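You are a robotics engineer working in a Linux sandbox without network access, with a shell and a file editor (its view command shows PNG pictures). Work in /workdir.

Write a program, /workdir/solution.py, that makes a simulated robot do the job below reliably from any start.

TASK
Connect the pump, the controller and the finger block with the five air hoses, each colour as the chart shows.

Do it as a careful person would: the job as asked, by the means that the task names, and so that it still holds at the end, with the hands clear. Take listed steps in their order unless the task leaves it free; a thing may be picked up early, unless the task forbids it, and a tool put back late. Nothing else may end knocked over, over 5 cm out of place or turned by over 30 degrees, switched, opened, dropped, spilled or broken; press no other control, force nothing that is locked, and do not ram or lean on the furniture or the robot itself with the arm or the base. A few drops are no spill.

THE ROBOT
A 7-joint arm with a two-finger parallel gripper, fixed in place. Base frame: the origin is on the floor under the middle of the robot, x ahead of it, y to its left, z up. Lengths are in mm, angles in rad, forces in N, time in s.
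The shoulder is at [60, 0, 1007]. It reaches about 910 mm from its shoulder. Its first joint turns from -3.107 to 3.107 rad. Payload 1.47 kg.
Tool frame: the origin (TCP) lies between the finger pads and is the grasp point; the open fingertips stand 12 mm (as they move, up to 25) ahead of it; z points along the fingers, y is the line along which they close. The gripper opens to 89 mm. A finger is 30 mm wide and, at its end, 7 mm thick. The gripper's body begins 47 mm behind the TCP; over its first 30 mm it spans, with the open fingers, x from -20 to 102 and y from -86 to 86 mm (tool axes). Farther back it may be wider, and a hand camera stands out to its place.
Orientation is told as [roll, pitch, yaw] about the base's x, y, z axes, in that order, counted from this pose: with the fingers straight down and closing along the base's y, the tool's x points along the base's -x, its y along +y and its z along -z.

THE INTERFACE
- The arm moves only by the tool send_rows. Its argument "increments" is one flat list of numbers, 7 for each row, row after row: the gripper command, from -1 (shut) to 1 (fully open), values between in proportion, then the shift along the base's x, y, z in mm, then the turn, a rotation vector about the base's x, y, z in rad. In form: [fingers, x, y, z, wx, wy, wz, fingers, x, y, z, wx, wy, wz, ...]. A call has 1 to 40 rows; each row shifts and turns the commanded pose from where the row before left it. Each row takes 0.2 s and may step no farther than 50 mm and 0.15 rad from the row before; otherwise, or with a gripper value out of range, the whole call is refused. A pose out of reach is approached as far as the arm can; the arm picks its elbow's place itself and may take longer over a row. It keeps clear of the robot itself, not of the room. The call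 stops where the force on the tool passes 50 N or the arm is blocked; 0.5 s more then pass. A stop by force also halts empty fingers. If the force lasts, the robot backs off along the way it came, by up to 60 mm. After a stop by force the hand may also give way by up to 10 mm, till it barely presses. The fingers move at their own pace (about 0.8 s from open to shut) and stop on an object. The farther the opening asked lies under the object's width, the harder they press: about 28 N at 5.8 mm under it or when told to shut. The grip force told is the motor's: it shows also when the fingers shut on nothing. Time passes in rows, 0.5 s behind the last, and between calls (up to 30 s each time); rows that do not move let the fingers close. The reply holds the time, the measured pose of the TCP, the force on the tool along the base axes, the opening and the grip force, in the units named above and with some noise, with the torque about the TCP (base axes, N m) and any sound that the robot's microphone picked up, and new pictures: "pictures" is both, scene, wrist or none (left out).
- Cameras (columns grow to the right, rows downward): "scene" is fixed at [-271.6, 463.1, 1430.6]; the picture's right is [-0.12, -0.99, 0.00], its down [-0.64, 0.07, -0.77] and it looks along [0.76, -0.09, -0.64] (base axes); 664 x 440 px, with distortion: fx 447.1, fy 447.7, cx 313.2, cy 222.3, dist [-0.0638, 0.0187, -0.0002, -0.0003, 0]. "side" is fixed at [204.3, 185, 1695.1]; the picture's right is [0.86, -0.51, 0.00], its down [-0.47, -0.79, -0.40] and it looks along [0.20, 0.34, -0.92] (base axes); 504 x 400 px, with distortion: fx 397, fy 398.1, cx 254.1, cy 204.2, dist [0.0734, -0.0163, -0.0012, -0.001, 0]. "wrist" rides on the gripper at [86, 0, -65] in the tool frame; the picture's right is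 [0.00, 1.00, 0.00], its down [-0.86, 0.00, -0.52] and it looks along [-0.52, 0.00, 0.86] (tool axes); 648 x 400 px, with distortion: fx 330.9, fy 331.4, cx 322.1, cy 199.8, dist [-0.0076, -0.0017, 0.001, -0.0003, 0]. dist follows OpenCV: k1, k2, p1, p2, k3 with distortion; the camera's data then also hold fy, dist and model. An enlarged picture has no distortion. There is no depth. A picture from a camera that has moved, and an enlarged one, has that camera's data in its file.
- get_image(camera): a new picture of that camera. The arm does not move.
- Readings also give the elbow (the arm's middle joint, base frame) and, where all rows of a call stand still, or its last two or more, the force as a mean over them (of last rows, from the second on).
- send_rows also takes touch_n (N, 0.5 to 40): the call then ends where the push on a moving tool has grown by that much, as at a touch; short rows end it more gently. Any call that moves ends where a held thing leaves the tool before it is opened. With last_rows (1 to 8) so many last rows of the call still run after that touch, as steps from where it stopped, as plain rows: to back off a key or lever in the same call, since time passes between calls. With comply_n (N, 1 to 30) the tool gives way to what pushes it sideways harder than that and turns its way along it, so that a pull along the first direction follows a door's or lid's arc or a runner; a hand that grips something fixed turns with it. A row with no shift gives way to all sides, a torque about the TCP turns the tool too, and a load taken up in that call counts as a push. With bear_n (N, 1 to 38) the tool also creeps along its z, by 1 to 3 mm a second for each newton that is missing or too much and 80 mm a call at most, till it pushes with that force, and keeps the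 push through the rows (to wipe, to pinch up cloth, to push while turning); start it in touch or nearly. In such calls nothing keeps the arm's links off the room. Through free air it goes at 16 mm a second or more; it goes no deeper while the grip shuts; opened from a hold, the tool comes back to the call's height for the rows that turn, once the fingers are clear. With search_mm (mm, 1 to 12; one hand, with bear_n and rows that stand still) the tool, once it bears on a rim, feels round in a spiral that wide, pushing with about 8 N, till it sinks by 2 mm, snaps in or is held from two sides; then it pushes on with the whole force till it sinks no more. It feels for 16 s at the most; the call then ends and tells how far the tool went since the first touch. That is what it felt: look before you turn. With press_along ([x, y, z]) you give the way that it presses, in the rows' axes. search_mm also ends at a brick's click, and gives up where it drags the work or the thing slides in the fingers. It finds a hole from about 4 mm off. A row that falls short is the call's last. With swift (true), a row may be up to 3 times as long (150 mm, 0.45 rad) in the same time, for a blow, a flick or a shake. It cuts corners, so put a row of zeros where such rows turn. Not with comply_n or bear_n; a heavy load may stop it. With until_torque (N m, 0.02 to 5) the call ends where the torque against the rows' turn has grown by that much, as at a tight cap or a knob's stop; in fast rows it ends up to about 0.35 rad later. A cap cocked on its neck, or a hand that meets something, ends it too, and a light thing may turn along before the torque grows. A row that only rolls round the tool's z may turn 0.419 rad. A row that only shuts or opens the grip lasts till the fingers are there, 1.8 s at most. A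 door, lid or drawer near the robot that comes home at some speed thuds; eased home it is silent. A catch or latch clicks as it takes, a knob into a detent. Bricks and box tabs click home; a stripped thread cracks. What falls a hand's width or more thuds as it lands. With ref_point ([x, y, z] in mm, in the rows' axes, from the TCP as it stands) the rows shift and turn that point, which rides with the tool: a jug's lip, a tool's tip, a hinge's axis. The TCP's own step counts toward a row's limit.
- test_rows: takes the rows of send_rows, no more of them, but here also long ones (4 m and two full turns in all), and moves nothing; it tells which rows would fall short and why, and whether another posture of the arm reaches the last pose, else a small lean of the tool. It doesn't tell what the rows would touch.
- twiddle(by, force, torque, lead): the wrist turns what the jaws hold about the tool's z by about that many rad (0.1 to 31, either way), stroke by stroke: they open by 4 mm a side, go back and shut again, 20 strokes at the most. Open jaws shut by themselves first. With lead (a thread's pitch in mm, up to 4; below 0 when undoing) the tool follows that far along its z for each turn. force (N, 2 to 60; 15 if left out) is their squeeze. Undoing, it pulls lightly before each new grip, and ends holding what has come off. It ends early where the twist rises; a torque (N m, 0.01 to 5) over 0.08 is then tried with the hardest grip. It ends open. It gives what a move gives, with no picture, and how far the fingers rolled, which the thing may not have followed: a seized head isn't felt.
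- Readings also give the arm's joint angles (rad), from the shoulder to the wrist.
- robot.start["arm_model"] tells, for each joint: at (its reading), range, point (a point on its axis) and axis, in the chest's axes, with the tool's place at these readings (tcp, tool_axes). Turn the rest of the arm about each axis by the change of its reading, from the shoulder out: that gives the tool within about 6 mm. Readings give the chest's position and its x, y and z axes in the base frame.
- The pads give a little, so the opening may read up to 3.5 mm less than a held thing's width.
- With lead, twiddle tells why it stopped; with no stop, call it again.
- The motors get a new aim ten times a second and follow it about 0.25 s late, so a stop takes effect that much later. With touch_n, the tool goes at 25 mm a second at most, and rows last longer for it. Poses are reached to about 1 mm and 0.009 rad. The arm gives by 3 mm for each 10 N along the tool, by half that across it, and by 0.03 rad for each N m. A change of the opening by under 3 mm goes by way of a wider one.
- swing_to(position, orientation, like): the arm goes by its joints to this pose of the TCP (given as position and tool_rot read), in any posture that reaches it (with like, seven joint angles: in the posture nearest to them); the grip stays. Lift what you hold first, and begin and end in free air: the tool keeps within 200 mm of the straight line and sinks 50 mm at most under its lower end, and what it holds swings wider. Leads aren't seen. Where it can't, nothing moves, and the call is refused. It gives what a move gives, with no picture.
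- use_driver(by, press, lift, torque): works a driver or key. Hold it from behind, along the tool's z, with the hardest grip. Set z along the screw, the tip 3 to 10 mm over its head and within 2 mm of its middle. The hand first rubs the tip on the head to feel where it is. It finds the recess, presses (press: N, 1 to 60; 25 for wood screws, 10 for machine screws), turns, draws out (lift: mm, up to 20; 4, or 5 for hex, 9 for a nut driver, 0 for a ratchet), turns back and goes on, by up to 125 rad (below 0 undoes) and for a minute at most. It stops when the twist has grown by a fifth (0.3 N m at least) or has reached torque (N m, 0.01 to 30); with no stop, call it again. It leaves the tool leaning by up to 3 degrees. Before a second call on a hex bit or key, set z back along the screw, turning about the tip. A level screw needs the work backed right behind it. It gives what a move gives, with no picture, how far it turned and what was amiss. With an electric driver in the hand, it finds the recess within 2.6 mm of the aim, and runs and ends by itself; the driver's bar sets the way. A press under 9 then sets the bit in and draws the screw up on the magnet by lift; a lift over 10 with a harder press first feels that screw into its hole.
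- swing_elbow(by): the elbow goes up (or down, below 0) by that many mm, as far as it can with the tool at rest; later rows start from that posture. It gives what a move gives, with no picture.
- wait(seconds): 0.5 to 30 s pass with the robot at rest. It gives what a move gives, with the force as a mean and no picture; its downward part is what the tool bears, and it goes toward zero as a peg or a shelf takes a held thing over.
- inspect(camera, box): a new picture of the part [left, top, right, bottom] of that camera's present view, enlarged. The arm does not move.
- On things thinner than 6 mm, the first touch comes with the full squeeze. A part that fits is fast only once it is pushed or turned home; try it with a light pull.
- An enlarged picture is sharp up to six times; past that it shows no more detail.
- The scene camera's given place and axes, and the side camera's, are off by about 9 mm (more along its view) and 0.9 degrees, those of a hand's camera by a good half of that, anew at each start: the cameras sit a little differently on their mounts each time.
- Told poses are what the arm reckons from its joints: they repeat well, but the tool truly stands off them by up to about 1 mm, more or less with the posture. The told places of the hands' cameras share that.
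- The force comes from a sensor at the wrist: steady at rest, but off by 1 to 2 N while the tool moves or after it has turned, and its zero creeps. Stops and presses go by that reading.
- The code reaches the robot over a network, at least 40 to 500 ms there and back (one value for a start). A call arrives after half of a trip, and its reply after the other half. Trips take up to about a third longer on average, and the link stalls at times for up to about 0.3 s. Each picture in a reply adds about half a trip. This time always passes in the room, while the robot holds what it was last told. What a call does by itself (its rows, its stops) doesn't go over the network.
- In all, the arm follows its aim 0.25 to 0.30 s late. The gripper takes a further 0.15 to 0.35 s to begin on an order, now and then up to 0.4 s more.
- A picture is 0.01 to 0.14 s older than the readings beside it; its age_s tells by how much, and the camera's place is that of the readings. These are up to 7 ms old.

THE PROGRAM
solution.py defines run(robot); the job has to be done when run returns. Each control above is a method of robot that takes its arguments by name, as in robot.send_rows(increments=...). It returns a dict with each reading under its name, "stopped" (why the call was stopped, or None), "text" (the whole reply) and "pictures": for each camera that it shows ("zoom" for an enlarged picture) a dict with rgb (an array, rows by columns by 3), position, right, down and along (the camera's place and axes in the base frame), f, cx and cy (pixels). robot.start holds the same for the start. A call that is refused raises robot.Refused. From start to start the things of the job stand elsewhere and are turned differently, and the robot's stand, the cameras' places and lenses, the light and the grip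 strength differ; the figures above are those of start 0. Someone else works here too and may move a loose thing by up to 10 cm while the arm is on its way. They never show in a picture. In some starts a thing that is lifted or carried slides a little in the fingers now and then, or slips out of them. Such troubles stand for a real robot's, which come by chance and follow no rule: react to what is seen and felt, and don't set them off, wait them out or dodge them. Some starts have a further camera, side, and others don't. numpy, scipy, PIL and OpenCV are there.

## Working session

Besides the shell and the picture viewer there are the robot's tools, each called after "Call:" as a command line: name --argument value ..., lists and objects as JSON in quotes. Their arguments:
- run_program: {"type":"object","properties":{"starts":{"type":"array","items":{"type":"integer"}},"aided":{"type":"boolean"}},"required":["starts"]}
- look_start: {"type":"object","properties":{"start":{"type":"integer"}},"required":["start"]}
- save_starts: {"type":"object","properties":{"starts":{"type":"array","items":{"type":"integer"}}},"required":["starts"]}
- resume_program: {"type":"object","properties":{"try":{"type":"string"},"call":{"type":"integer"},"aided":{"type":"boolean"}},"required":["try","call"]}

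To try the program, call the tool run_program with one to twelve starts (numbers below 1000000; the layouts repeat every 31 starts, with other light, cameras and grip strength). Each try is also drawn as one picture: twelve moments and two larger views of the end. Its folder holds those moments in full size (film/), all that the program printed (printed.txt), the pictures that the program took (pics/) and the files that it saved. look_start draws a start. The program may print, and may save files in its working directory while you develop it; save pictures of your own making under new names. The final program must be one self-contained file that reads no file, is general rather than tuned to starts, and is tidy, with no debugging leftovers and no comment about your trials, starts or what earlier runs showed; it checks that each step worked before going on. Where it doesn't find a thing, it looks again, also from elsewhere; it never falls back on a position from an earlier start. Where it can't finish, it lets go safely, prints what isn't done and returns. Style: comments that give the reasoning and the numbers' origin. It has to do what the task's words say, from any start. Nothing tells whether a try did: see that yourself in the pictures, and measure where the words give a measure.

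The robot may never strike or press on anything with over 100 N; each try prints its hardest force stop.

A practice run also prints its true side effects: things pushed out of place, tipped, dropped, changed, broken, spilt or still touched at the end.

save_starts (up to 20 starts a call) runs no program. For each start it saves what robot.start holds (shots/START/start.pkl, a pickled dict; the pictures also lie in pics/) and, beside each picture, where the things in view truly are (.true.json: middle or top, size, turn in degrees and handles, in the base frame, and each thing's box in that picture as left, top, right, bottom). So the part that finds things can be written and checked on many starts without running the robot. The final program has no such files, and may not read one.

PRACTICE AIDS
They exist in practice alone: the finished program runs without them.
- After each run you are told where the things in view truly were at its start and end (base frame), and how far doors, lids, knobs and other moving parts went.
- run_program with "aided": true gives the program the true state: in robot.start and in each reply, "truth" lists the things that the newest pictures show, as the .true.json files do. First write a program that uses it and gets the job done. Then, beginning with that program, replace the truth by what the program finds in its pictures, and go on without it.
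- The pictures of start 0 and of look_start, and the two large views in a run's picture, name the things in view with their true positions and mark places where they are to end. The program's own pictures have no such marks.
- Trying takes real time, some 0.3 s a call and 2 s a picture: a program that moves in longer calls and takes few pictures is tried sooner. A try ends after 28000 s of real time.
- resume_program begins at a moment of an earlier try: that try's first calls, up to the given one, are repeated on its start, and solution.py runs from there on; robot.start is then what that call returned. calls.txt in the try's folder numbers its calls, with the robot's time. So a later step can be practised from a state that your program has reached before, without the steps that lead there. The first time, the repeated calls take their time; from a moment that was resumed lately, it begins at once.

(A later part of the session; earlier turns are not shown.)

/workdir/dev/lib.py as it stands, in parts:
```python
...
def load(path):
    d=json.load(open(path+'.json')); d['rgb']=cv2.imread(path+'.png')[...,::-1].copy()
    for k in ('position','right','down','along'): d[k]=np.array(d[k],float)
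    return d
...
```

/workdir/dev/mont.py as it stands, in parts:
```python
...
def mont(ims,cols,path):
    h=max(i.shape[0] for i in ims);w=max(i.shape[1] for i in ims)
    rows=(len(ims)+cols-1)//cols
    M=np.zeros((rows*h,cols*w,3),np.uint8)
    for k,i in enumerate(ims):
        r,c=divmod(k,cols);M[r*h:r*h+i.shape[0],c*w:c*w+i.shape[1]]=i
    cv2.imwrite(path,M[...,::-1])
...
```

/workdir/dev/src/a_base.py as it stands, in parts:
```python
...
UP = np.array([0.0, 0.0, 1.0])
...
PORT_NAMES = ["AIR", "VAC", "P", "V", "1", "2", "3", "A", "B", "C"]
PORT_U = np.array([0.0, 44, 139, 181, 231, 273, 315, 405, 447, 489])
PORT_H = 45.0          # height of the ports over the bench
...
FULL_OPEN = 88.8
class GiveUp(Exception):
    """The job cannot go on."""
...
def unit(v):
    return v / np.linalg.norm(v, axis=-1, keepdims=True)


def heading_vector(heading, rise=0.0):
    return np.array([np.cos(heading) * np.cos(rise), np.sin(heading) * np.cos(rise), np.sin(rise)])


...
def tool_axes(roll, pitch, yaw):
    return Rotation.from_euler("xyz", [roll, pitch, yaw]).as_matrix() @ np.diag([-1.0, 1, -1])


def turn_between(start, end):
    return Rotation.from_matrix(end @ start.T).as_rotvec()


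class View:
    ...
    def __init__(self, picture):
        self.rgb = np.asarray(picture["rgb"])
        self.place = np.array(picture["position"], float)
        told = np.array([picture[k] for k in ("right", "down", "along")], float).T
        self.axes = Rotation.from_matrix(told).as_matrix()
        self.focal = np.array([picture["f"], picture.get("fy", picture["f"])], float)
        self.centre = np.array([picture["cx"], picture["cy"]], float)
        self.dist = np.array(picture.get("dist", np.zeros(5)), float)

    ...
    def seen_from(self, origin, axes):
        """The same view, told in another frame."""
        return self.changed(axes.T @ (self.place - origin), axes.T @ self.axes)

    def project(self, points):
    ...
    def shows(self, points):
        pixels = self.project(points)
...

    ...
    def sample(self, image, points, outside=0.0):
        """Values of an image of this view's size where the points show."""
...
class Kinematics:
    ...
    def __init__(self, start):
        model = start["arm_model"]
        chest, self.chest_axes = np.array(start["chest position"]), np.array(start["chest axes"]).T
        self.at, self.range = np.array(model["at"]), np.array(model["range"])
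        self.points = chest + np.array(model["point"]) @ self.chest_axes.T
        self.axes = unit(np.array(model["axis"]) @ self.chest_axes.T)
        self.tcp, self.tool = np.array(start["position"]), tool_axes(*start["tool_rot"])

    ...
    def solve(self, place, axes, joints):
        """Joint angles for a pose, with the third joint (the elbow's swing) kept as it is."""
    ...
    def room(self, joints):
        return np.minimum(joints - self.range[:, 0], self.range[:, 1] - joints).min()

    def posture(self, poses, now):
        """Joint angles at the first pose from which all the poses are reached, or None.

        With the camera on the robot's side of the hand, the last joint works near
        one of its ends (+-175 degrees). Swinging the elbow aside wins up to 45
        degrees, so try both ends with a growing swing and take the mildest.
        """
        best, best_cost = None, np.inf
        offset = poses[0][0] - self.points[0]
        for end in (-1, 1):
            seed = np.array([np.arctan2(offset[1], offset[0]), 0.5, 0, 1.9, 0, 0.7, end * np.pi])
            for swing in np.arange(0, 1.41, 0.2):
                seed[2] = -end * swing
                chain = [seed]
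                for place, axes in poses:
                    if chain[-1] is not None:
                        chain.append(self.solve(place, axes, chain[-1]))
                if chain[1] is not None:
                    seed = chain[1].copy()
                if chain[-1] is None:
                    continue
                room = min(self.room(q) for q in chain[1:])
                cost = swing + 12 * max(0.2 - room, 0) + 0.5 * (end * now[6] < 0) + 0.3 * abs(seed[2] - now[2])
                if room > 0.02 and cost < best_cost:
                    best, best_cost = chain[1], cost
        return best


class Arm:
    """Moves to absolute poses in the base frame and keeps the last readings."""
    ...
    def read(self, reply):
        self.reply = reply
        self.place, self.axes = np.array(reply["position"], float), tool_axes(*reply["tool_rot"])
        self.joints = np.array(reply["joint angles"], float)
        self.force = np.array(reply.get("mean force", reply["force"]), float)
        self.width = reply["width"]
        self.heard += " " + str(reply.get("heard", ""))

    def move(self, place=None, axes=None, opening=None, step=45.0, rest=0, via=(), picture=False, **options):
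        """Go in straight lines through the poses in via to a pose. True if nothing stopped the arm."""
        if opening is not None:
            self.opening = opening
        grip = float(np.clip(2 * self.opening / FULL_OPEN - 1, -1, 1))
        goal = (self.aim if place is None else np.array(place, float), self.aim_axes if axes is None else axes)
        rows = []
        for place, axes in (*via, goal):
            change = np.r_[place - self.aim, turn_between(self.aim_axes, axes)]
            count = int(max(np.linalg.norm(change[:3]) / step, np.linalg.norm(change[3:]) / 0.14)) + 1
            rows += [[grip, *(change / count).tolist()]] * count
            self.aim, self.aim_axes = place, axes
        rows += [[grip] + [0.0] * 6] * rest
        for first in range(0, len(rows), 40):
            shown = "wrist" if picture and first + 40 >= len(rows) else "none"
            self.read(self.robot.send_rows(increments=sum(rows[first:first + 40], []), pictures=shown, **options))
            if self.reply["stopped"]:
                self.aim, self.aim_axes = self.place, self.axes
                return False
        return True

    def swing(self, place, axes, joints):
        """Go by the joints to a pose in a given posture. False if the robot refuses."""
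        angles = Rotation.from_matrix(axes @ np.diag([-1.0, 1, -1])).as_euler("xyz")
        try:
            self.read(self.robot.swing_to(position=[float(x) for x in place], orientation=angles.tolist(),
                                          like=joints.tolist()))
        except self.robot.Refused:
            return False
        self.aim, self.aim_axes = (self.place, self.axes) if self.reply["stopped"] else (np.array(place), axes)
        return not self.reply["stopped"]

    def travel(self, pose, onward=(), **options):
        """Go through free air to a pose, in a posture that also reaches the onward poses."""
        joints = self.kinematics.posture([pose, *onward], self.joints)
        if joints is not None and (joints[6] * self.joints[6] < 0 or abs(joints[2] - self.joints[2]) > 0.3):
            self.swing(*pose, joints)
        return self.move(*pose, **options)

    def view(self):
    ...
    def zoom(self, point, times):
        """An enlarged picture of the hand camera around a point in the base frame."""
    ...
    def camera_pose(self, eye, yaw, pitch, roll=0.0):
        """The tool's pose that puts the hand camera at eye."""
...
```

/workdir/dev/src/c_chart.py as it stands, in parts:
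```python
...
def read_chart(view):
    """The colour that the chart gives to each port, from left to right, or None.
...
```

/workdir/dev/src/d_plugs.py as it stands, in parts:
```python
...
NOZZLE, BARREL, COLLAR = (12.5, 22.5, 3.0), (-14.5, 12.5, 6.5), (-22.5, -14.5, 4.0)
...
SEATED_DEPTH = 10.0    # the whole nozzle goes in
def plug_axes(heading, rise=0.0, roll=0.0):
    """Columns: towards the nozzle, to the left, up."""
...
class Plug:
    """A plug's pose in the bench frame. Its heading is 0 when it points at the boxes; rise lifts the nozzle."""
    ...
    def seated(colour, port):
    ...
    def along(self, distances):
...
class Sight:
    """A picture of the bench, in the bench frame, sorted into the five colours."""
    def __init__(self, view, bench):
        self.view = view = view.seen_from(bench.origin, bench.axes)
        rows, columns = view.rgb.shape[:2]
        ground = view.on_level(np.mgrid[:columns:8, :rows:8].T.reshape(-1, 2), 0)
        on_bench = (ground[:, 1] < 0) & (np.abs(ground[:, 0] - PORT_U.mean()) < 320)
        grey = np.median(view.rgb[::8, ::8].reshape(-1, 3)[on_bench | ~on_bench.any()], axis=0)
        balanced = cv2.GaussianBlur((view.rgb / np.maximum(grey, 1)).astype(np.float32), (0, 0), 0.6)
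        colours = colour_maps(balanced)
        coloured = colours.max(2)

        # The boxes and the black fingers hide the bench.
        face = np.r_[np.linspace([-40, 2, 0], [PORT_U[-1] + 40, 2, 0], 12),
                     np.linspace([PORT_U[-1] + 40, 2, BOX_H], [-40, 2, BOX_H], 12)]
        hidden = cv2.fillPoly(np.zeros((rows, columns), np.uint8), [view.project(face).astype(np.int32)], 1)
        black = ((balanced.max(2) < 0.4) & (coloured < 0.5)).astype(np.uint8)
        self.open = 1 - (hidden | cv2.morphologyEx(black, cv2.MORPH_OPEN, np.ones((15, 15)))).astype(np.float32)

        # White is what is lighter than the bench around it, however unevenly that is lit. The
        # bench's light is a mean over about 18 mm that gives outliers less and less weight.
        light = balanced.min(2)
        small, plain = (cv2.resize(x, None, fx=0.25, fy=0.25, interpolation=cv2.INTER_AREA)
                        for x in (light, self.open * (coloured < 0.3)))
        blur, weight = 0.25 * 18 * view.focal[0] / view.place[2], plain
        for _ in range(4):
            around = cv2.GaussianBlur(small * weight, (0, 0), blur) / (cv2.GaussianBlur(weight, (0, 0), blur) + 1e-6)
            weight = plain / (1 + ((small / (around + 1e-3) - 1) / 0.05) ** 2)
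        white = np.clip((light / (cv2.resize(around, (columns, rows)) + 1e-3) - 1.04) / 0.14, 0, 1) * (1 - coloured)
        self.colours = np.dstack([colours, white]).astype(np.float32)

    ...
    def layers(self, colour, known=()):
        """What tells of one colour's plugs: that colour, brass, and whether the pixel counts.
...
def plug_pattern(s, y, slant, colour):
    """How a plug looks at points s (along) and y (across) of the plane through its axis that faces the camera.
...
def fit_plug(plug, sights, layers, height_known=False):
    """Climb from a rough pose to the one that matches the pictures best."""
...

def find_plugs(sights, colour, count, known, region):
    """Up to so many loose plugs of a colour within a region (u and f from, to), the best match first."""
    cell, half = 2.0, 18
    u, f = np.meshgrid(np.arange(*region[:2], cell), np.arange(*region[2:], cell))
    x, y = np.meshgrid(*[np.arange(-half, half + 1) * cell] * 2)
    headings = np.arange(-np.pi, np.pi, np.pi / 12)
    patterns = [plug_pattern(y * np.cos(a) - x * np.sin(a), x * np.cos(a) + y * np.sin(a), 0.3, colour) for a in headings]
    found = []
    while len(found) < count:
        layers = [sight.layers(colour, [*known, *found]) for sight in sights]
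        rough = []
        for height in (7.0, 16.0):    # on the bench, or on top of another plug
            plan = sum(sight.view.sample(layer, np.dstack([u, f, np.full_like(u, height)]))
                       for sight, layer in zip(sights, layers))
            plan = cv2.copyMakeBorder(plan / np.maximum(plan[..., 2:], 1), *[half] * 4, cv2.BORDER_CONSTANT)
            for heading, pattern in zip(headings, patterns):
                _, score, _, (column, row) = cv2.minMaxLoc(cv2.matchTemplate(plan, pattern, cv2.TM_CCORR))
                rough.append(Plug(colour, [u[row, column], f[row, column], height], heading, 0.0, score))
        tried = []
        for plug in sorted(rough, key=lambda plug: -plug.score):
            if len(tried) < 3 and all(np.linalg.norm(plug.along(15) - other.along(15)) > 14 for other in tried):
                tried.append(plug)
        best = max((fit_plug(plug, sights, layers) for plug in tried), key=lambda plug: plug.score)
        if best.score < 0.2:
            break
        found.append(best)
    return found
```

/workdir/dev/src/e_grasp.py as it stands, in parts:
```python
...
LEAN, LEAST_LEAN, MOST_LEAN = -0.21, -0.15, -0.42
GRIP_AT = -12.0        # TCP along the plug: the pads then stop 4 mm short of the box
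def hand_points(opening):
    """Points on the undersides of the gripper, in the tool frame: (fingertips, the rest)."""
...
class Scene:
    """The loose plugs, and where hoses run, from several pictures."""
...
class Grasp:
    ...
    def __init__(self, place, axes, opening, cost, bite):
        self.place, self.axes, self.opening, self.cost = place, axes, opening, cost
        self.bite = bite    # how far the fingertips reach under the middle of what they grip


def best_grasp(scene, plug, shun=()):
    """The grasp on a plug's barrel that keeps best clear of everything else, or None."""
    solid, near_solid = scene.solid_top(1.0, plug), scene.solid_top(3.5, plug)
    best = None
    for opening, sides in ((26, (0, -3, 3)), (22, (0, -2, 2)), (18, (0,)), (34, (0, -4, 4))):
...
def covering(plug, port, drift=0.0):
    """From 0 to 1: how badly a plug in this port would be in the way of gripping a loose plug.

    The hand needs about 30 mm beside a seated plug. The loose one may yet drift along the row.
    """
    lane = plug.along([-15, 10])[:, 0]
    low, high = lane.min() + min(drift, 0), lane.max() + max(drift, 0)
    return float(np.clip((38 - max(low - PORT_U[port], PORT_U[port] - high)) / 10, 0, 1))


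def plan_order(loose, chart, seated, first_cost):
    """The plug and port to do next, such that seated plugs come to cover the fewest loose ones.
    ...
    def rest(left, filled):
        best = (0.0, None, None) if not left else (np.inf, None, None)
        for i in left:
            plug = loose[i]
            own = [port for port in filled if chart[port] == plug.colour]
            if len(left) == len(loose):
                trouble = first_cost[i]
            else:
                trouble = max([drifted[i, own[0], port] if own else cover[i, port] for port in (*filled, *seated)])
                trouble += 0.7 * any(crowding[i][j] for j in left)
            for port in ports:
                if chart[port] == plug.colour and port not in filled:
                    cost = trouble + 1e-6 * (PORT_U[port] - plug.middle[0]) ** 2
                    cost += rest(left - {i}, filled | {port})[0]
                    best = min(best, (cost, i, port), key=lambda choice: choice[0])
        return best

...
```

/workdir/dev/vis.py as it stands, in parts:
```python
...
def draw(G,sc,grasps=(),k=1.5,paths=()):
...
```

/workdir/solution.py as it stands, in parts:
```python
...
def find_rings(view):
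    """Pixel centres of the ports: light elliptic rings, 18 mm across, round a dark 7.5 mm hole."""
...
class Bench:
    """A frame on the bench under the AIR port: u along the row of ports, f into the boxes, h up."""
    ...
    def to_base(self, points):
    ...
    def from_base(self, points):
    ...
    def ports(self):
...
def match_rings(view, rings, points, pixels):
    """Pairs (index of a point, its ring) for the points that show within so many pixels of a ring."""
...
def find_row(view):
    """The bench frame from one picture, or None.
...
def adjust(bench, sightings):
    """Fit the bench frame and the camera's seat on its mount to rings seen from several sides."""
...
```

View /workdir/dev/v/a.png

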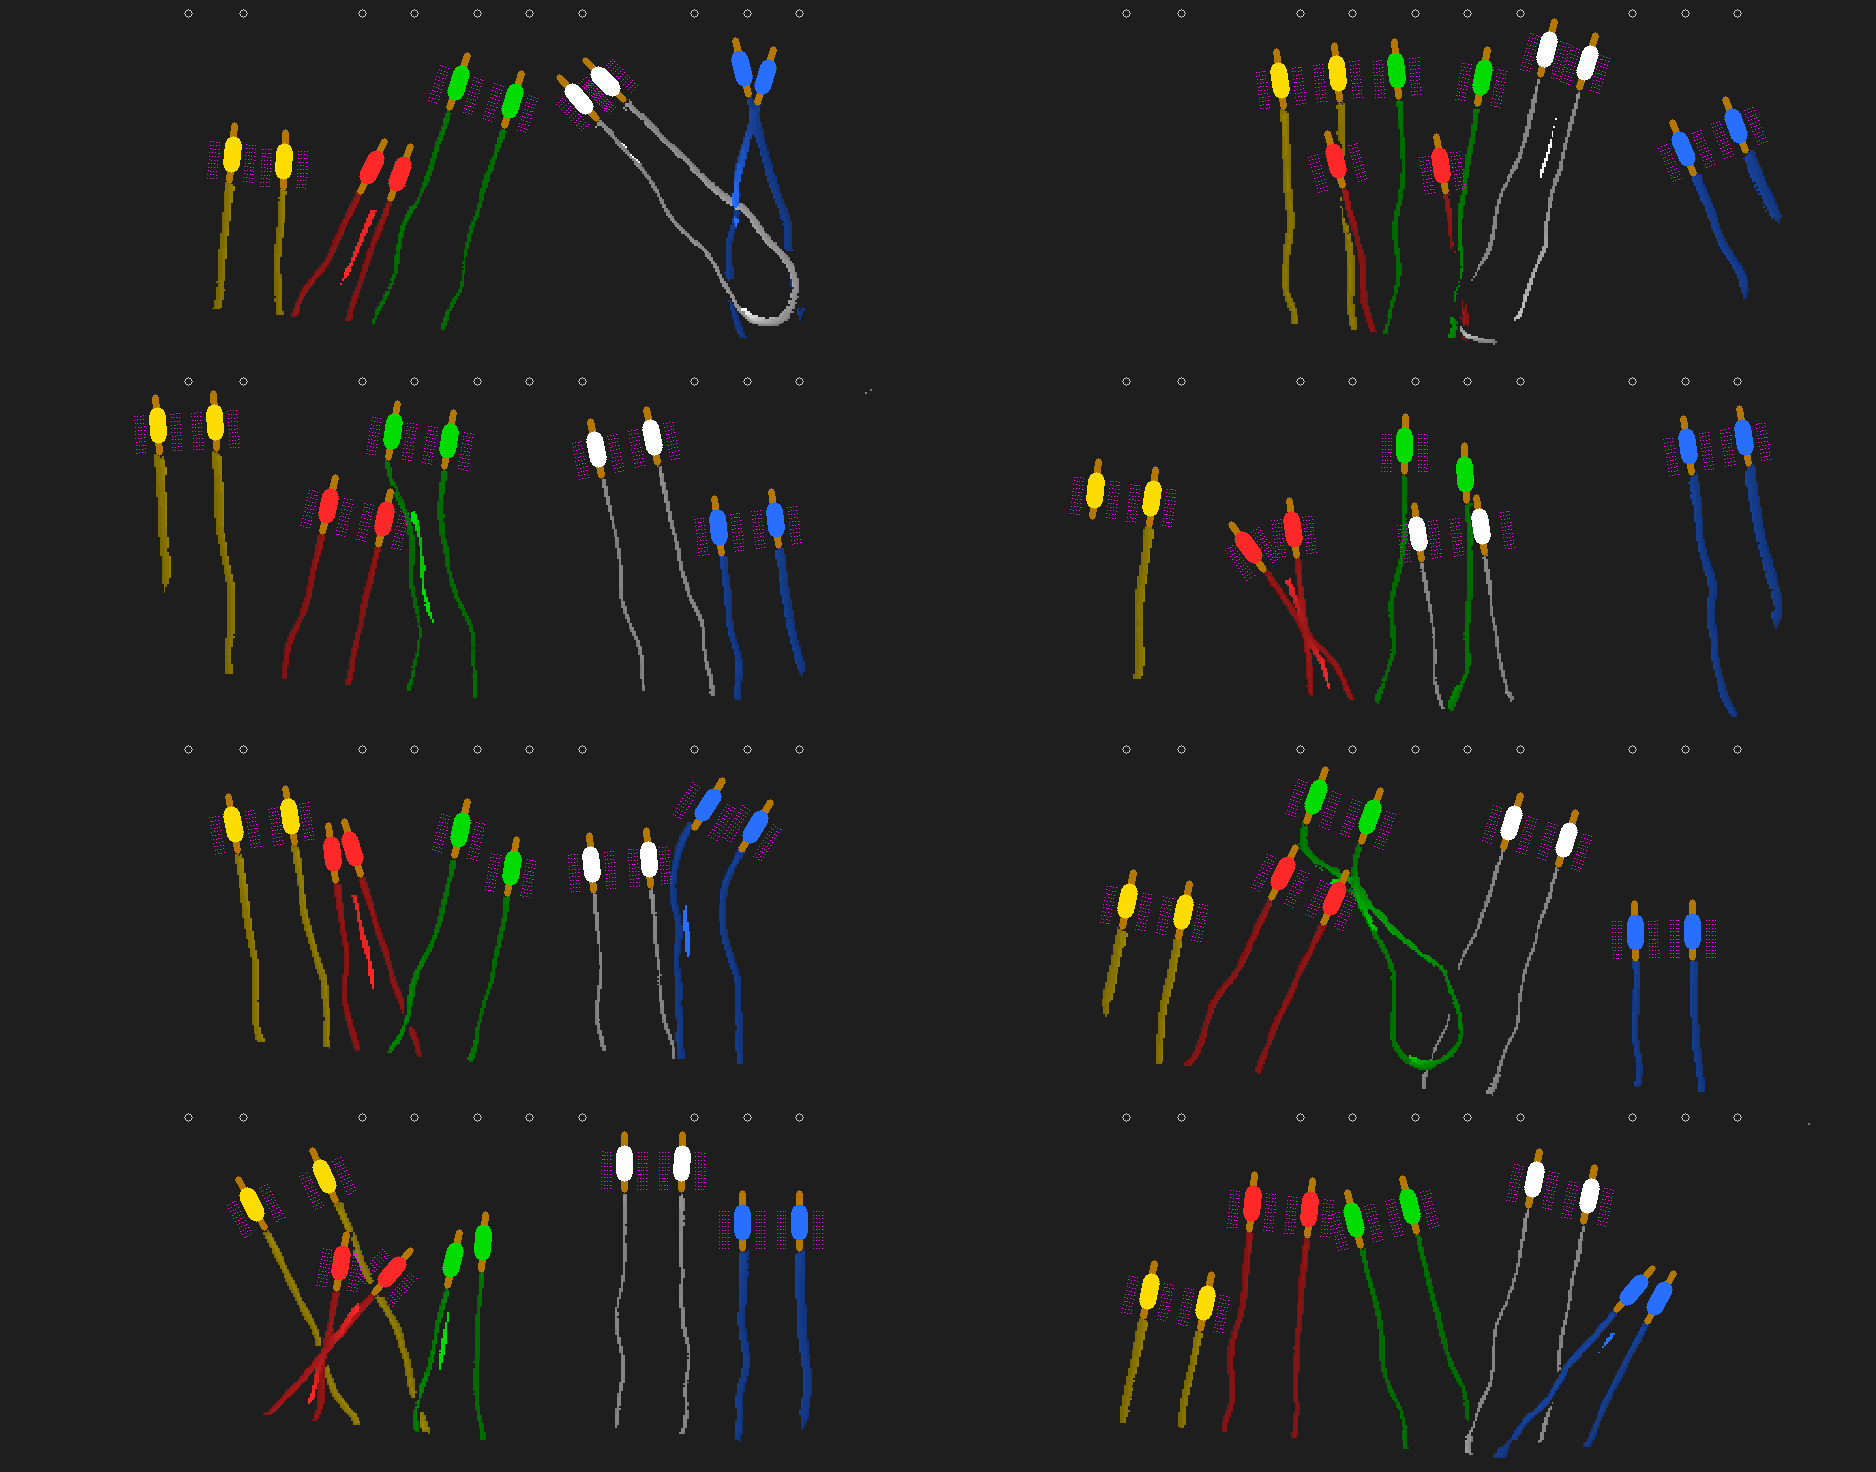

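```bash
cd /workdir/dev; cat > src/f_hand.py <<'EOF'


# ---------------------------------------------------------------- the held plug and its port, close up

def circle(at, radius, span, count):
    """Points and tangents of an arc round the x axis, span to either side of its top."""
    angles = np.radians(np.linspace(-span, span, count))
    return np.array([[(at, radius * np.sin(a), radius * np.cos(a)), (0, np.cos(a), -np.sin(a))] for a in angles])


def fit_edges(view, place, axes, edges, ranges, spread):
    """Lay a model's edges on those of a picture. Gives its place, its axes and the match (0 to 1).

    The model may shift along the line of sight, to the left and up in the picture, tilt and turn.
    ranges are the values of these five to try first; spread is how far each is expected to be off.
    """
    line = unit(place - view.place)
    left = unit(axes[:, 1] - line * (line @ axes[:, 1]))
    shifts = np.array([line, left, np.cross(line, left)])
    points = edges[:, 0] @ axes.T
    tangents = unit(view.project(place + points + 0.1 * edges[:, 1] @ axes.T) - view.project(place + points))
    scale = view.focal[0] / np.linalg.norm(place - view.place)    # pixels a mm

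    def matches(slopes, changes):
        turns = Rotation.from_rotvec(changes[:, 3:] @ axes[:, 1:].T).as_matrix()
        slope = view.sample(slopes, (place + changes[:, :3] @ shifts)[:, None] + points @ turns.transpose(0, 2, 1))
        across = slope[..., :3] * tangents[:, 1:] - slope[..., 3:] * tangents[:, :1]
        return np.tanh(np.linalg.norm(across, axis=-1)).mean(1) - 0.01 * ((changes / spread) ** 2).sum(1)

    changes = np.array(list(itertools.product(*ranges)), float)
    steps = np.array(list(itertools.product(*[(-1, 0, 1) if len(tried) > 1 else (0,) for tried in ranges])))
    for blur in (0.35, 0.18, 0.1):    # mm
        image = cv2.GaussianBlur(np.sqrt(view.rgb.astype(np.float32)), (0, 0), blur * scale)
        slopes = np.dstack(np.gradient(image, axis=(1, 0))) * np.float32(blur * scale)
        scores = np.concatenate([matches(slopes, part) for part in np.array_split(changes, len(changes) // 3000 + 1)])
        best = changes[scores.argmax()]
        for size in (1.0, 1.0, 1.0, 0.5, 0.5, 0.5, 0.25, 0.25):
            changes = best + steps * size * blur * np.array([4, 1, 1, 0.08, 0.05])
            scores = matches(slopes, changes)
            best = changes[scores.argmax()]
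    return place + best[:3] @ shifts, Rotation.from_rotvec(best[3:] @ axes[:, 1:].T).as_matrix() @ axes, scores.max()


def find_held_plug(view, middle, axes):
    """The pose of the plug between the fingers, from where it is expected.

    The camera sees it from behind: the rims of the collar and the barrel, and their sides.
    The rims' sizes give its distance, the space between them its tilt.
    """
    sides = [[(s, side * radius, 0), (1, 0, 0)] for rear, front, radius in (COLLAR, BARREL) for side in (-1, 1)
             for s in np.arange(rear + 2, front - 1, 4)]
    edges = np.r_[circle(BARREL[1], BARREL[2], 70, 24), circle(BARREL[0], BARREL[2], 125, 30),
                  circle(COLLAR[1], COLLAR[2], 70, 12), circle(COLLAR[0], COLLAR[2], 125, 20), sides]
    edges[:, 0, 0] -= BARREL[0]    # tilting about the barrel's rear end keeps the fit's values apart
    ranges = (np.arange(-9, 10, 3), np.arange(-1.5, 2, 0.75), np.arange(-7, 7.1, 0.5), np.arange(-0.39, 0.4, 0.03), (-0.01, 0.01))
    rear, axes, match = fit_edges(view, middle + BARREL[0] * axes[:, 0], axes, edges, ranges, [6, 2, 5, 0.25, 0.03])
    return rear - BARREL[0] * axes[:, 0], axes, match


def find_port(view, port):
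    """The middle of a port in the bench frame, from the rims of its hole and of its ring."""
    edges = np.r_[circle(0, 3.75, 174, 30), circle(0, 9.0, 45, 12)]
    across = np.arange(-4, 4.1, 0.4)
    place, _, match = fit_edges(view, np.array([PORT_U[port], 0, PORT_H]), plug_axes(0.0), edges,
                                ((0,), across, across, (0,), (0,)), [1, 2, 2, 1, 1])
    return place + (place - view.place) * place[1] / (view.place[1] - place[1]), match
EOF
python3 - <<'EOF'
s=open('src/d_plugs.py').read()
s=s.replace('''def find_plugs(''','''def depth_in_port(sights, colour, port):
    """How deep a plug of this colour sits in a port, or None if none does."""
    s, y = (grid.ravel() for grid in np.mgrid[-34:8:1.0, -9:9.1:1.0])    # the front end may be hidden
    depths, scores = np.arange(0, SEATED_DEPTH + 3.1, 0.5), []
    plug = Plug.seated(colour, port)
    for sight in sights:
        line = unit(sight.view.place - plug.middle)
        if line[2] > 0.55 and sight.view.shows(plug.along([-35, 10])).all():
            layer = np.dstack([sight.colours[..., colour], sight.colours[..., YELLOW], np.ones_like(sight.open)])
            weights = plug_pattern(s, y, line[1] / np.hypot(line[0], line[2]), colour)
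            points = plug.along(np.add.outer(depths - SEATED_DEPTH, s)) + np.outer(y, unit(np.cross(plug.axis, line)))
            scores.append((sight.view.sample(layer * sight.unhidden[..., None], points) * weights).sum((1, 2)))
    scores = np.median(scores, axis=0) if scores else np.zeros(1)
    return depths[scores.argmax()] if scores.max() > 0.2 else None


def find_plugs(''')
s=s.replace('''        hidden = cv2.fillPoly(np.zeros((rows, columns), np.uint8), [view.project(face).astype(np.int32)], 1)
        black = ((balanced.max(2) < 0.4) & (coloured < 0.5)).astype(np.uint8)
        self.open = 1 - (hidden | cv2.morphologyEx(black, cv2.MORPH_OPEN, np.ones((15, 15)))).astype(np.float32)
''','''        black = ((balanced.max(2) < 0.4) & (coloured < 0.5)).astype(np.float32)
        self.unhidden = 1 - cv2.morphologyEx(black, cv2.MORPH_OPEN, np.ones((15, 15)))
        self.open = cv2.fillPoly(self.unhidden.copy(), [view.project(face).astype(np.int32)], 0)
''')
open('src/d_plugs.py','w').write(s)
s=open('src/e_grasp.py').read()
s=s.replace('''    The hand needs about 30 mm beside a seated plug. The loose one may yet drift along the row.''','''    The hand needs 24 mm beside a seated plug, and is at ease with 38. The loose one may yet drift.''')
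s=s.replace("PORT_U[port] - high)) / 10, 0, 1))","PORT_U[port] - high)) / 16, 0, 1)) ** 2")
open('src/e_grasp.py','w').write(s)
EOF
cat > src/g_job.py <<'EOF'


# ---------------------------------------------------------------- the job

CARRY_H = 80.0     # a carried plug's axis: the fingertips then pass 20 mm over the seated plugs
STAND_OFF = 22.0   # a nozzle this far from its port leaves the port's ring in full view


class Job:
    def __init__(self, robot):
        self.arm = Arm(robot)
        self.bench = None
        self.chart = None
        self.clicked = set()    # ports whose plugs clicked in and stood a pull
        self.failed = []        # grasps that did not work

    # -------- moving and looking in the bench frame

    def in_base(self, place, axes):
        return self.bench.to_base(place), self.bench.axes @ axes

    def tool(self):
        """The tool's measured place and axes in the bench frame."""
        return self.bench.from_base(self.arm.place), self.bench.axes.T @ self.arm.axes

    def move(self, place, axes, via=(), **options):
        return self.arm.move(*self.in_base(place, axes), via=[self.in_base(*pose) for pose in via], **options)

    def shift(self, by, **options):
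        return self.arm.move(self.arm.aim + self.bench.axes @ np.asarray(by, float), **options)

    def look_down(self, u, f, height=280.0, **options):
        """A picture of the bench round (u, f), with the hand turned as its last joint allows."""
        arm, target = self.arm, self.bench.to_base([u, f, 0])
        poses = [arm.camera_pose(target + height * (UP - 0.36 * heading_vector(self.bench.heading + turn)),
                                 self.bench.heading + turn, 0.2) for turn in (0, -0.2, 0.2, -0.4, 0.4, -0.6, 0.6)]
        easy = [pose for pose in poses if arm.kinematics.reaches(pose, arm.joints)]
        if easy:
            arm.move(*easy[0], rest=1, picture=True, **options)
        else:
            arm.travel(poses[0], rest=1, picture=True, **options)
        return Sight(arm.view(), self.bench)

    # -------- finding the boxes and reading the chart

    def find_bench(self):
        """Sweep the hand camera over the bench till the row of ports shows, then measure it from five sides."""
        arm = self.arm
        for reach, azimuth in itertools.product((310, 220, 400), np.radians([45, 5, 25, 65, 85, -20, -45])):
            eye = arm.kinematics.points[0] + reach * heading_vector(azimuth) + 80 * UP
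            arm.travel(arm.camera_pose(eye, azimuth - 0.15, -0.1), opening=FULL_OPEN, rest=1, picture=True)
            rough = find_row(arm.view())
            if rough is None:
                continue
            sightings = []
            # Turning the hand between the pictures tells the camera's seat apart from the ports' places.
            for eye, yaw, pitch, roll in (((100, -230, 230), 0.0, -0.3, 0.0), ((60, -170, 200), -0.55, 0.0, 0.0),
                                          ((250, -190, 220), -0.15, 0.0, 0.3), ((400, -170, 200), -0.35, -0.05, 0.0),
                                          ((300, -220, 200), -0.45, -0.45, 0.0)):
                arm.travel(arm.camera_pose(rough.to_base(eye), rough.heading + yaw, pitch, roll), rest=2, picture=True)
                view = arm.view()
                sightings.append((view, match_rings(view, find_rings(view), rough.ports(), 25)))
            if sum(len(pairs) >= 3 for _, pairs in sightings) >= 4:
                bench, mount_error, miss = adjust(rough, sightings)
                if miss < 0.6:    # pixels
                    self.bench, arm.mount_error = bench, mount_error
                    return
        raise GiveUp("the row of ports was not found")

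    def find_chart(self):
        """The chart stands behind the controller."""
        for u, f, height, pitch in ((290, -230, 330, -0.9), (230, -230, 330, -0.95), (350, -200, 300, -1.0),
                                    (290, -150, 340, -0.8), (150, -230, 330, -0.9)):
            self.arm.travel(self.arm.camera_pose(self.bench.to_base([u, f, height]), self.bench.heading - 0.1, pitch),
                            rest=1, picture=True)
            self.chart = read_chart(self.arm.view())
            if self.chart:
                return
        raise GiveUp("the chart could not be read")

    def survey(self, offset=0.0):
        """Look along the whole row. Gives the scene, and the plugs in ports with their depths."""
        stops = np.array([15.0, 170, 325, 480]) + offset
        if self.tool()[0][0] > stops.mean():
            stops = stops[::-1]
        sights = [self.look_down(u, -100, opening=FULL_OPEN) for u in stops]
        depths = {port: depth_in_port(sights, self.chart[port], port) for port in range(10)}
        depths = {port: depth for port, depth in depths.items() if depth is not None}
        return Scene(sights, self.chart, depths), depths

    # -------- gripping and letting go

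    def port_pose(self, port, depth):
        """The tool's pose for a plug held as planned, with its nozzle so deep in a port."""
        axes = plug_axes(0.0) @ tool_axes(0, LEAN, 0)
        lowest = (hand_points(13)[0] @ axes.T)[:, 2].min()
        return np.array([PORT_U[port], depth - NOZZLE[1] + GRIP_AT, PORT_H - BARREL[2] + 1 - lowest]), axes

    def hover(self, plug, grasp, onward):
        """Go over a plug and see that it still lies there. Gives the grasp, corrected, or None."""
        over = grasp.place + (CARRY_H - BARREL[2]) * UP
        high = np.r_[over[:2], 200.0]    # a change of posture swings the hand about
        poses = [self.in_base(*pose) for pose in ((high, grasp.axes), (grasp.place, grasp.axes), *onward)]
        self.arm.change_posture(poses)
        self.move(over, grasp.axes, via=[(high - 60 * UP, grasp.axes)], opening=grasp.opening, rest=2, picture=True)
        place, axes = self.tool()
        if np.linalg.norm(place - over) > 4 or np.linalg.norm(turn_between(axes, grasp.axes)) > 0.06:
            return None
        sight = Sight(self.arm.view(), self.bench)
        seen = fit_plug(plug, [sight], [sight.layers(plug.colour)], height_known=True)
        moved = seen.middle - plug.middle
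        log("hover", moved.round(1), round(seen.heading - plug.heading, 2), "score %.2f %.2f" % (plug.score, seen.score))
        if seen.score < 0.4 * plug.score or np.linalg.norm(moved) > 5 or abs(seen.heading - plug.heading) > 0.15:
            return None
        return grasp

    def grip(self, grasp, width):
        """Go down from over a grasp and shut the fingers. True if they hold a thing of this width."""
        if not self.move(grasp.place + 12 * UP, grasp.axes, step=5, touch_n=8):
            return False
        # Feel for the bench: that sets the fingertips' height better than the pictures do.
        on_bench = (grasp.place + hand_points(grasp.opening)[0] @ grasp.axes.T)[:, 2].min() < 2
        touched = not self.move(grasp.place - 3.5 * on_bench * UP, grasp.axes, step=1.2, touch_n=3)
        short = self.tool()[0][2] - grasp.place[2]
        log("down: touched", touched, "short %.1f bite %.1f" % (short, grasp.bite))
        if touched and short + 0.8 > grasp.bite - 1:
            return False
        if touched:
            self.shift(0.8 * UP)
        self.arm.move(opening=0, rest=2)
        log("width", self.arm.width)
        return abs(self.arm.width - width + 0.3) < 1.3

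    def withdraw(self, opening):
        """Open a little, and rise straight up till the fingertips are over everything."""
        self.arm.move(opening=opening, rest=2)
        self.shift((max(125 - self.tool()[0][2], 0)) * UP, step=25)

    def holding(self):
        return abs(self.arm.width - 2 * BARREL[2]) < 2

    # -------- plugging in

    def settle(self, place, axes):
        """Go to a pose, and take out what the joints' friction leaves of the way."""
        self.move(place, axes, rest=2)
        for _ in range(2):
            miss = (place - self.tool()[0]) * [1, 0, 1]
            if np.linalg.norm(miss) < 0.35:
                break
            self.shift(miss, rest=2)

    def push_home(self, depth_of):
        """Push the held plug on till it clicks and bottoms, then try it with a light pull."""
        arm = self.arm
        arm.heard = ""
        forward = self.bench.axes[:, 1]
        for _ in range(3):
            # It takes about 10 N to pass the catch, and the arm gives 0.4 mm for each N.
            pushing = -(arm.force - self.idle_force) @ forward
            self.shift([0, SEATED_DEPTH - depth_of() + 7, 0], step=1.5, touch_n=float(np.clip(15 - pushing, 4, 15)))
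            log("push: depth %.1f" % depth_of(), (self.bench.axes.T @ (arm.force - self.idle_force)).round(1), arm.heard.split())
            if "snap" in arm.heard or not self.holding():
                break
        if not self.holding():
            return False
        home = depth_of()
        self.move(*self.tool())
        self.shift([0, -2.2, 0], step=1.0, rest=3)
        pull = (arm.force - self.idle_force) @ forward
        log("pull %.1f N, back %.1f" % (pull, home - depth_of()))
        fast = "snap" in arm.heard and home - depth_of() < 1.5
        self.move(*self.tool())
        return fast

    def plug_in(self, port, held, held_axes):
        """Put the held plug into a port. held and held_axes are its expected pose in the tool frame."""
        arm = self.arm
        # After a miss, aim a little aside; the height is what the picture tells least well.
        for aside in ((0, 0), (0, 1.2), (0, -1.2), (1.2, 0), (-1.2, 0), (0, 2.4), (0, -2.4)):
            if not self.holding():
                return False
            self.idle_force = arm.force
            place, axes = self.tool()
            view = arm.zoom(self.bench.to_base(place + axes @ held + [0, 8, 3]), 3.6)
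            view = view.seen_from(self.bench.origin, self.bench.axes)
            middle, plug, match = find_held_plug(view, place + axes @ held, axes @ held_axes)
            mouth, port_match = find_port(view, port)
            log("held", (plug.T @ (middle - place - axes @ held)).round(2), (plug.T @ turn_between(axes @ held_axes, plug)).round(3),
                "%.2f" % match, "port", (mouth - [PORT_U[port], 0, PORT_H]).round(2), "%.2f" % port_match)
            keep("zoom", view=view, held=place + axes @ held, axes=axes @ held_axes, port=port, tool=(place, axes))
            held, held_axes = axes.T @ (middle - place), axes.T @ plug
            tip = held + NOZZLE[1] * held_axes[:, 0]
            lean = np.clip(LEAN + np.arcsin(plug[2, 0]) + (np.arcsin(-axes[1, 2]) - LEAN), MOST_LEAN, LEAST_LEAN)
            upright = plug_axes(0.0) @ tool_axes(0, lean, 0)
            goal = mouth + [aside[0], 0, aside[1]] - upright @ tip

            def depth_of():
                place, axes = self.tool()
                return (place + axes @ tip)[1]

            self.settle(goal + [0, -3.5, 0], upright)
            log("aligned", (self.tool()[0] + self.tool()[1] @ tip - mouth).round(2), "lean %.2f" % lean)
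            self.shift([0, 10, 0], step=0.9, touch_n=5)
            log("touch", (self.tool()[0] + self.tool()[1] @ tip - mouth).round(2), (self.bench.axes.T @ (arm.force - self.idle_force)).round(1))
            if depth_of() > 1.8 and self.push_home(depth_of):
                return True
            self.move(goal + [0, -STAND_OFF, 0], upright, step=8, rest=2)
        return False

    def connect(self, plug, grasp, port):
        """Pick a plug up and put it into a port."""
        before_port = self.port_pose(port, -STAND_OFF)
        if not self.hover(plug, grasp, [before_port, self.port_pose(port, SEATED_DEPTH)]):
            self.failed.append(grasp)
            return self.withdraw(grasp.opening)
        if not self.grip(grasp, 2 * BARREL[2]):
            self.failed.append(grasp)
            return self.withdraw(grasp.opening)
        place, axes = self.tool()
        held, held_axes = grasp.held(plug, place[2])
        up = (CARRY_H - PORT_H) * UP
        clear = np.r_[place[0], min(place[1], before_port[0][1]), (before_port[0] + up)[2]]
        self.move(*before_port, via=[(np.r_[place[:2], clear[2]], axes), (clear, before_port[1]),
                                     (before_port[0] + up, before_port[1]), (before_port[0] + up, before_port[1])], step=25, rest=3)
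        if self.plug_in(port, held, held_axes):
            self.clicked.add(port)
        self.withdraw(22)

    def work(self):
        if self.bench is None:
            self.find_bench()
            self.find_chart()
        keep("cal", bench=self.bench, mount=self.arm.mount_error, chart=self.chart)
        for _ in range(16):
            scene, depths = self.survey()
            log("in ports", {PORT_NAMES[p]: d for p, d in depths.items()})
            if len(depths) == 10:
                return
            grasps = [best_grasp(scene, plug, self.failed) for plug in scene.loose]
            keep("scene", scene=scene, grasps=grasps)
            cost, plug, port = plan_order(scene.loose, self.chart, list(depths), [g.cost if g else 5 for g in grasps])
            log(" ".join("%s%.0f,%.0f:%s" % (COLOURS[p.colour][0], *p.middle[:2], "%.2f" % g.cost if g else "--") for p, g in zip(scene.loose, grasps)))
            if plug is None or grasps[scene.loose.index(plug)] is None:
                raise GiveUp("no grasp")
            log("== %s %.0f -> %s (%.2f)" % (COLOURS[plug.colour], plug.middle[0], PORT_NAMES[port], cost))
            self.connect(plug, grasps[scene.loose.index(plug)], port)


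def run(robot):
    job = Job(robot)
    try:
        job.work()
    except GiveUp as reason:
        print("Not done:", reason)
EOF
python3 - <<'EOF'
s=open('src/a_base.py').read()
s=s.replace('''    def posture(self, poses, now):''','''    def reaches(self, pose, now):
        """Whether the arm gets to a pose with the elbow and the last joint's end as they are now."""
        joints = self.solve(*pose, now)
        return joints is not None and self.room(joints) > 0.08

    def posture(self, poses, now):''')
s=s.replace('''    def travel(self, pose, onward=(), **options):
        """Go through free air to a pose, in a posture that also reaches the onward poses."""
        joints = self.kinematics.posture([pose, *onward], self.joints)
        if joints is not None and (joints[6] * self.joints[6] < 0 or abs(joints[2] - self.joints[2]) > 0.3):
            self.swing(*pose, joints)
        return self.move(*pose, **options)
''','''    def change_posture(self, poses):
        """If these poses call for another posture, swing through free air to the first of them in it."""
        joints = self.kinematics.posture(poses, self.joints)
        if joints is not None and (joints[6] * self.joints[6] < 0 or abs(joints[2] - self.joints[2]) > 0.3):
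            self.swing(*poses[0], joints)

    def travel(self, pose, **options):
        """Go through free air to a pose."""
        if not self.kinematics.reaches(pose, self.joints):
            self.change_posture([pose])
        return self.move(*pose, **options)
''')
s=s.replace("0.5 * (end * now[6] < 0)","0.7 * (end * now[6] < 0)")
open('src/a_base.py','w').write(s)
s=open('src/e_grasp.py').read()
s=s.replace('''        self.bite = bite    # how far the fingertips reach under the middle of what they grip
''','''        self.bite = bite    # how far the fingertips reach under the middle of what they grip

    def held(self, plug, height):
        """The plug's middle and axes in the tool frame, once the fingers have shut at this height."""
        middle = self.axes.T @ (plug.middle - np.r_[self.place[:2], height])
        return middle * [1, 0, 1], tool_axes(0, LEAN, 0).T
''')
open('src/e_grasp.py','w').write(s)
EOF
cat > src/y_dev.py <<'EOF'


import sys, os, pickle, time
sys.path.insert(0, '/workdir/dev')
import vis
np.set_printoptions(suppress=True, linewidth=200, legacy='1.25') if int(np.__version__[0]) > 1 else np.set_printoptions(suppress=True, linewidth=200)
_n = [0]; _calls = [0, 0.0]; _t0 = time.time(); _scenes = []
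def log(*a):
    with open('log.txt', 'a') as f: print('[%d %.0f %.0f]' % (_calls[0], _calls[1], time.time() - _t0), *a, file=f)
def _plain(v):
    if isinstance(v, (View, Bench, Plug, Grasp)): return dict(v.__dict__)
    return v
def keep(name, **k):
    _n[0] += 1
    if name == 'scene':
        sc = k['scene']
        _scenes.append(vis.draw(globals(), sc, k['grasps'], 0.85, k.get('paths', ())))
        cv2.putText(_scenes[-1], str(_calls[0]), (3, 20), 0, .6, (255, 0, 255), 1)
        from mont import mont
        mont(_scenes, 3, 'scenes.png')
        k = dict(views=[s.view.__dict__ for s in sc.sights], call=_calls[0])
    pickle.dump({a: _plain(v) for a, v in k.items()}, open('%s%03d.pkl' % (name, _calls[0]), 'wb'))
class _Robot:
    def __init__(s, r): s._r = r; s.start = r.start; s.Refused = r.Refused
    def __getattr__(s, name):
        def call(**k):
            _calls[0] += 1
            r = getattr(s._r, name)(**k)
            _calls[1] = r.get('time', _calls[1])
            if name == 'swing_to': log('swing', np.round(k['like'], 2))
            with open('replies.txt', 'a') as f:
                print(_calls[0], name, len(k.get('increments', [])) // 7, {a: v for a, v in k.items() if a != 'increments'}, [r.get(a) for a in ('time', 'position', 'tool_rot', 'force', 'width', 'joint angles', 'heard', 'stopped')], file=f)
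            if r.get('stopped') and 'as much as was asked' not in r['stopped']: log('STOP', r['stopped'])
            if r.get('heard') and r['heard'] != 'snap': log('HEARD', r['heard'])
            return r
        return call
_run = run
def run(robot):
    if robot.start.get('time', 0) > 1:
        import glob
        src = open('/workdir/dev/resume.txt').read().strip()
        c = pickle.load(open(sorted(glob.glob('/workdir/' + src + '/cal*.pkl'))[0], 'rb'))
        init = Job.__init__
        def init2(self, r):
            init(self, r); self.bench = Bench(c['bench']['origin'], c['bench']['heading']); self.arm.mount_error = c['mount']; self.chart = c['chart']
        Job.__init__ = init2
        if os.path.exists('/workdir/dev/hook.py'): exec(open('/workdir/dev/hook.py').read(), globals())
    _run(_Robot(robot))
    log('end')
EOF
mv src/z_survey.py old_survey.py
cat > mk.sh <<'EOF'
cd /workdir; cat dev/src/[a-g]_*.py dev/src/y_dev.py > solution.py; python3 -c "import ast;ast.parse(open('solution.py').read())"
EOF
sh mk.sh; python3 -c "import numpy;print(numpy.__version__)"
```

```text
2.3.5
```

Call:
run_program --starts '[0]'

```text
start 0: the program ran to its end; ended at 1504 s after 770 calls; force stops 0; side effects: none; picture: runs/009_start0/film.png
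truly, at the start (base frame, mm): red air hose middle [232.0, 496.0, 743.0]; red hose plug middle [334.0, 585.0, 746.0], turned -56.0 degrees; red hose plug middle [360.0, 549.0, 746.0], turned -59.0 degrees; yellow air hose middle [121.0, 537.0, 745.0]; yellow hose plug middle [218.0, 628.0, 747.0], turned 136.0 degrees; yellow hose plug middle [247.0, 584.0, 746.0], turned 108.0 degrees; blue air hose middle [485.0, 294.0, 743.0]; blue hose plug middle [569.0, 403.0, 746.0], turned -47.0 degrees; blue hose plug middle [600.0, 369.0, 746.0], turned -47.0 degrees; green air hose middle [349.0, 372.0, 743.0]; green hose plug middle [421.0, 489.0, 746.0], turned -41.0 degrees; green hose plug middle [456.0, 458.0, 746.0], turned -41.0 degrees; white air hose middle [408.0, 337.0, 743.0]; white hose plug middle [490.0, 448.0, 746.0], turned -46.0 degrees; white hose plug middle [522.0, 415.0, 746.0], turned -46.0 degrees
truly, at the end (base frame, mm): red air hose middle [272.0, 552.0, 760.0]; red hose plug middle [312.0, 696.0, 785.0], turned -44.0 degrees; red hose plug middle [409.0, 597.0, 785.0], turned -45.0 degrees; yellow air hose middle [302.0, 492.0, 760.0]; yellow hose plug middle [192.0, 608.0, 747.0], turned -146.0 degrees; yellow hose plug middle [440.0, 569.0, 785.0], turned 134.0 degrees; blue air hose middle [455.0, 327.0, 746.0]; blue hose plug middle [463.0, 491.0, 747.0], turned -10.0 degrees; blue hose plug middle [607.0, 358.0, 747.0], turned -63.0 degrees; green air hose middle [502.0, 297.0, 757.0]; green hose plug middle [655.0, 348.0, 785.0], turned 135.0 degrees; green hose plug middle [473.0, 462.0, 747.0], turned 170.0 degrees; white air hose middle [424.0, 325.0, 743.0]; white hose plug middle [492.0, 448.0, 747.0], turned -34.0 degrees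; white hose plug middle [523.0, 417.0, 747.0], turned -37.0 degrees; hose chart middle [665.0, 636.0, 956.0], turned -48.0 degrees
```

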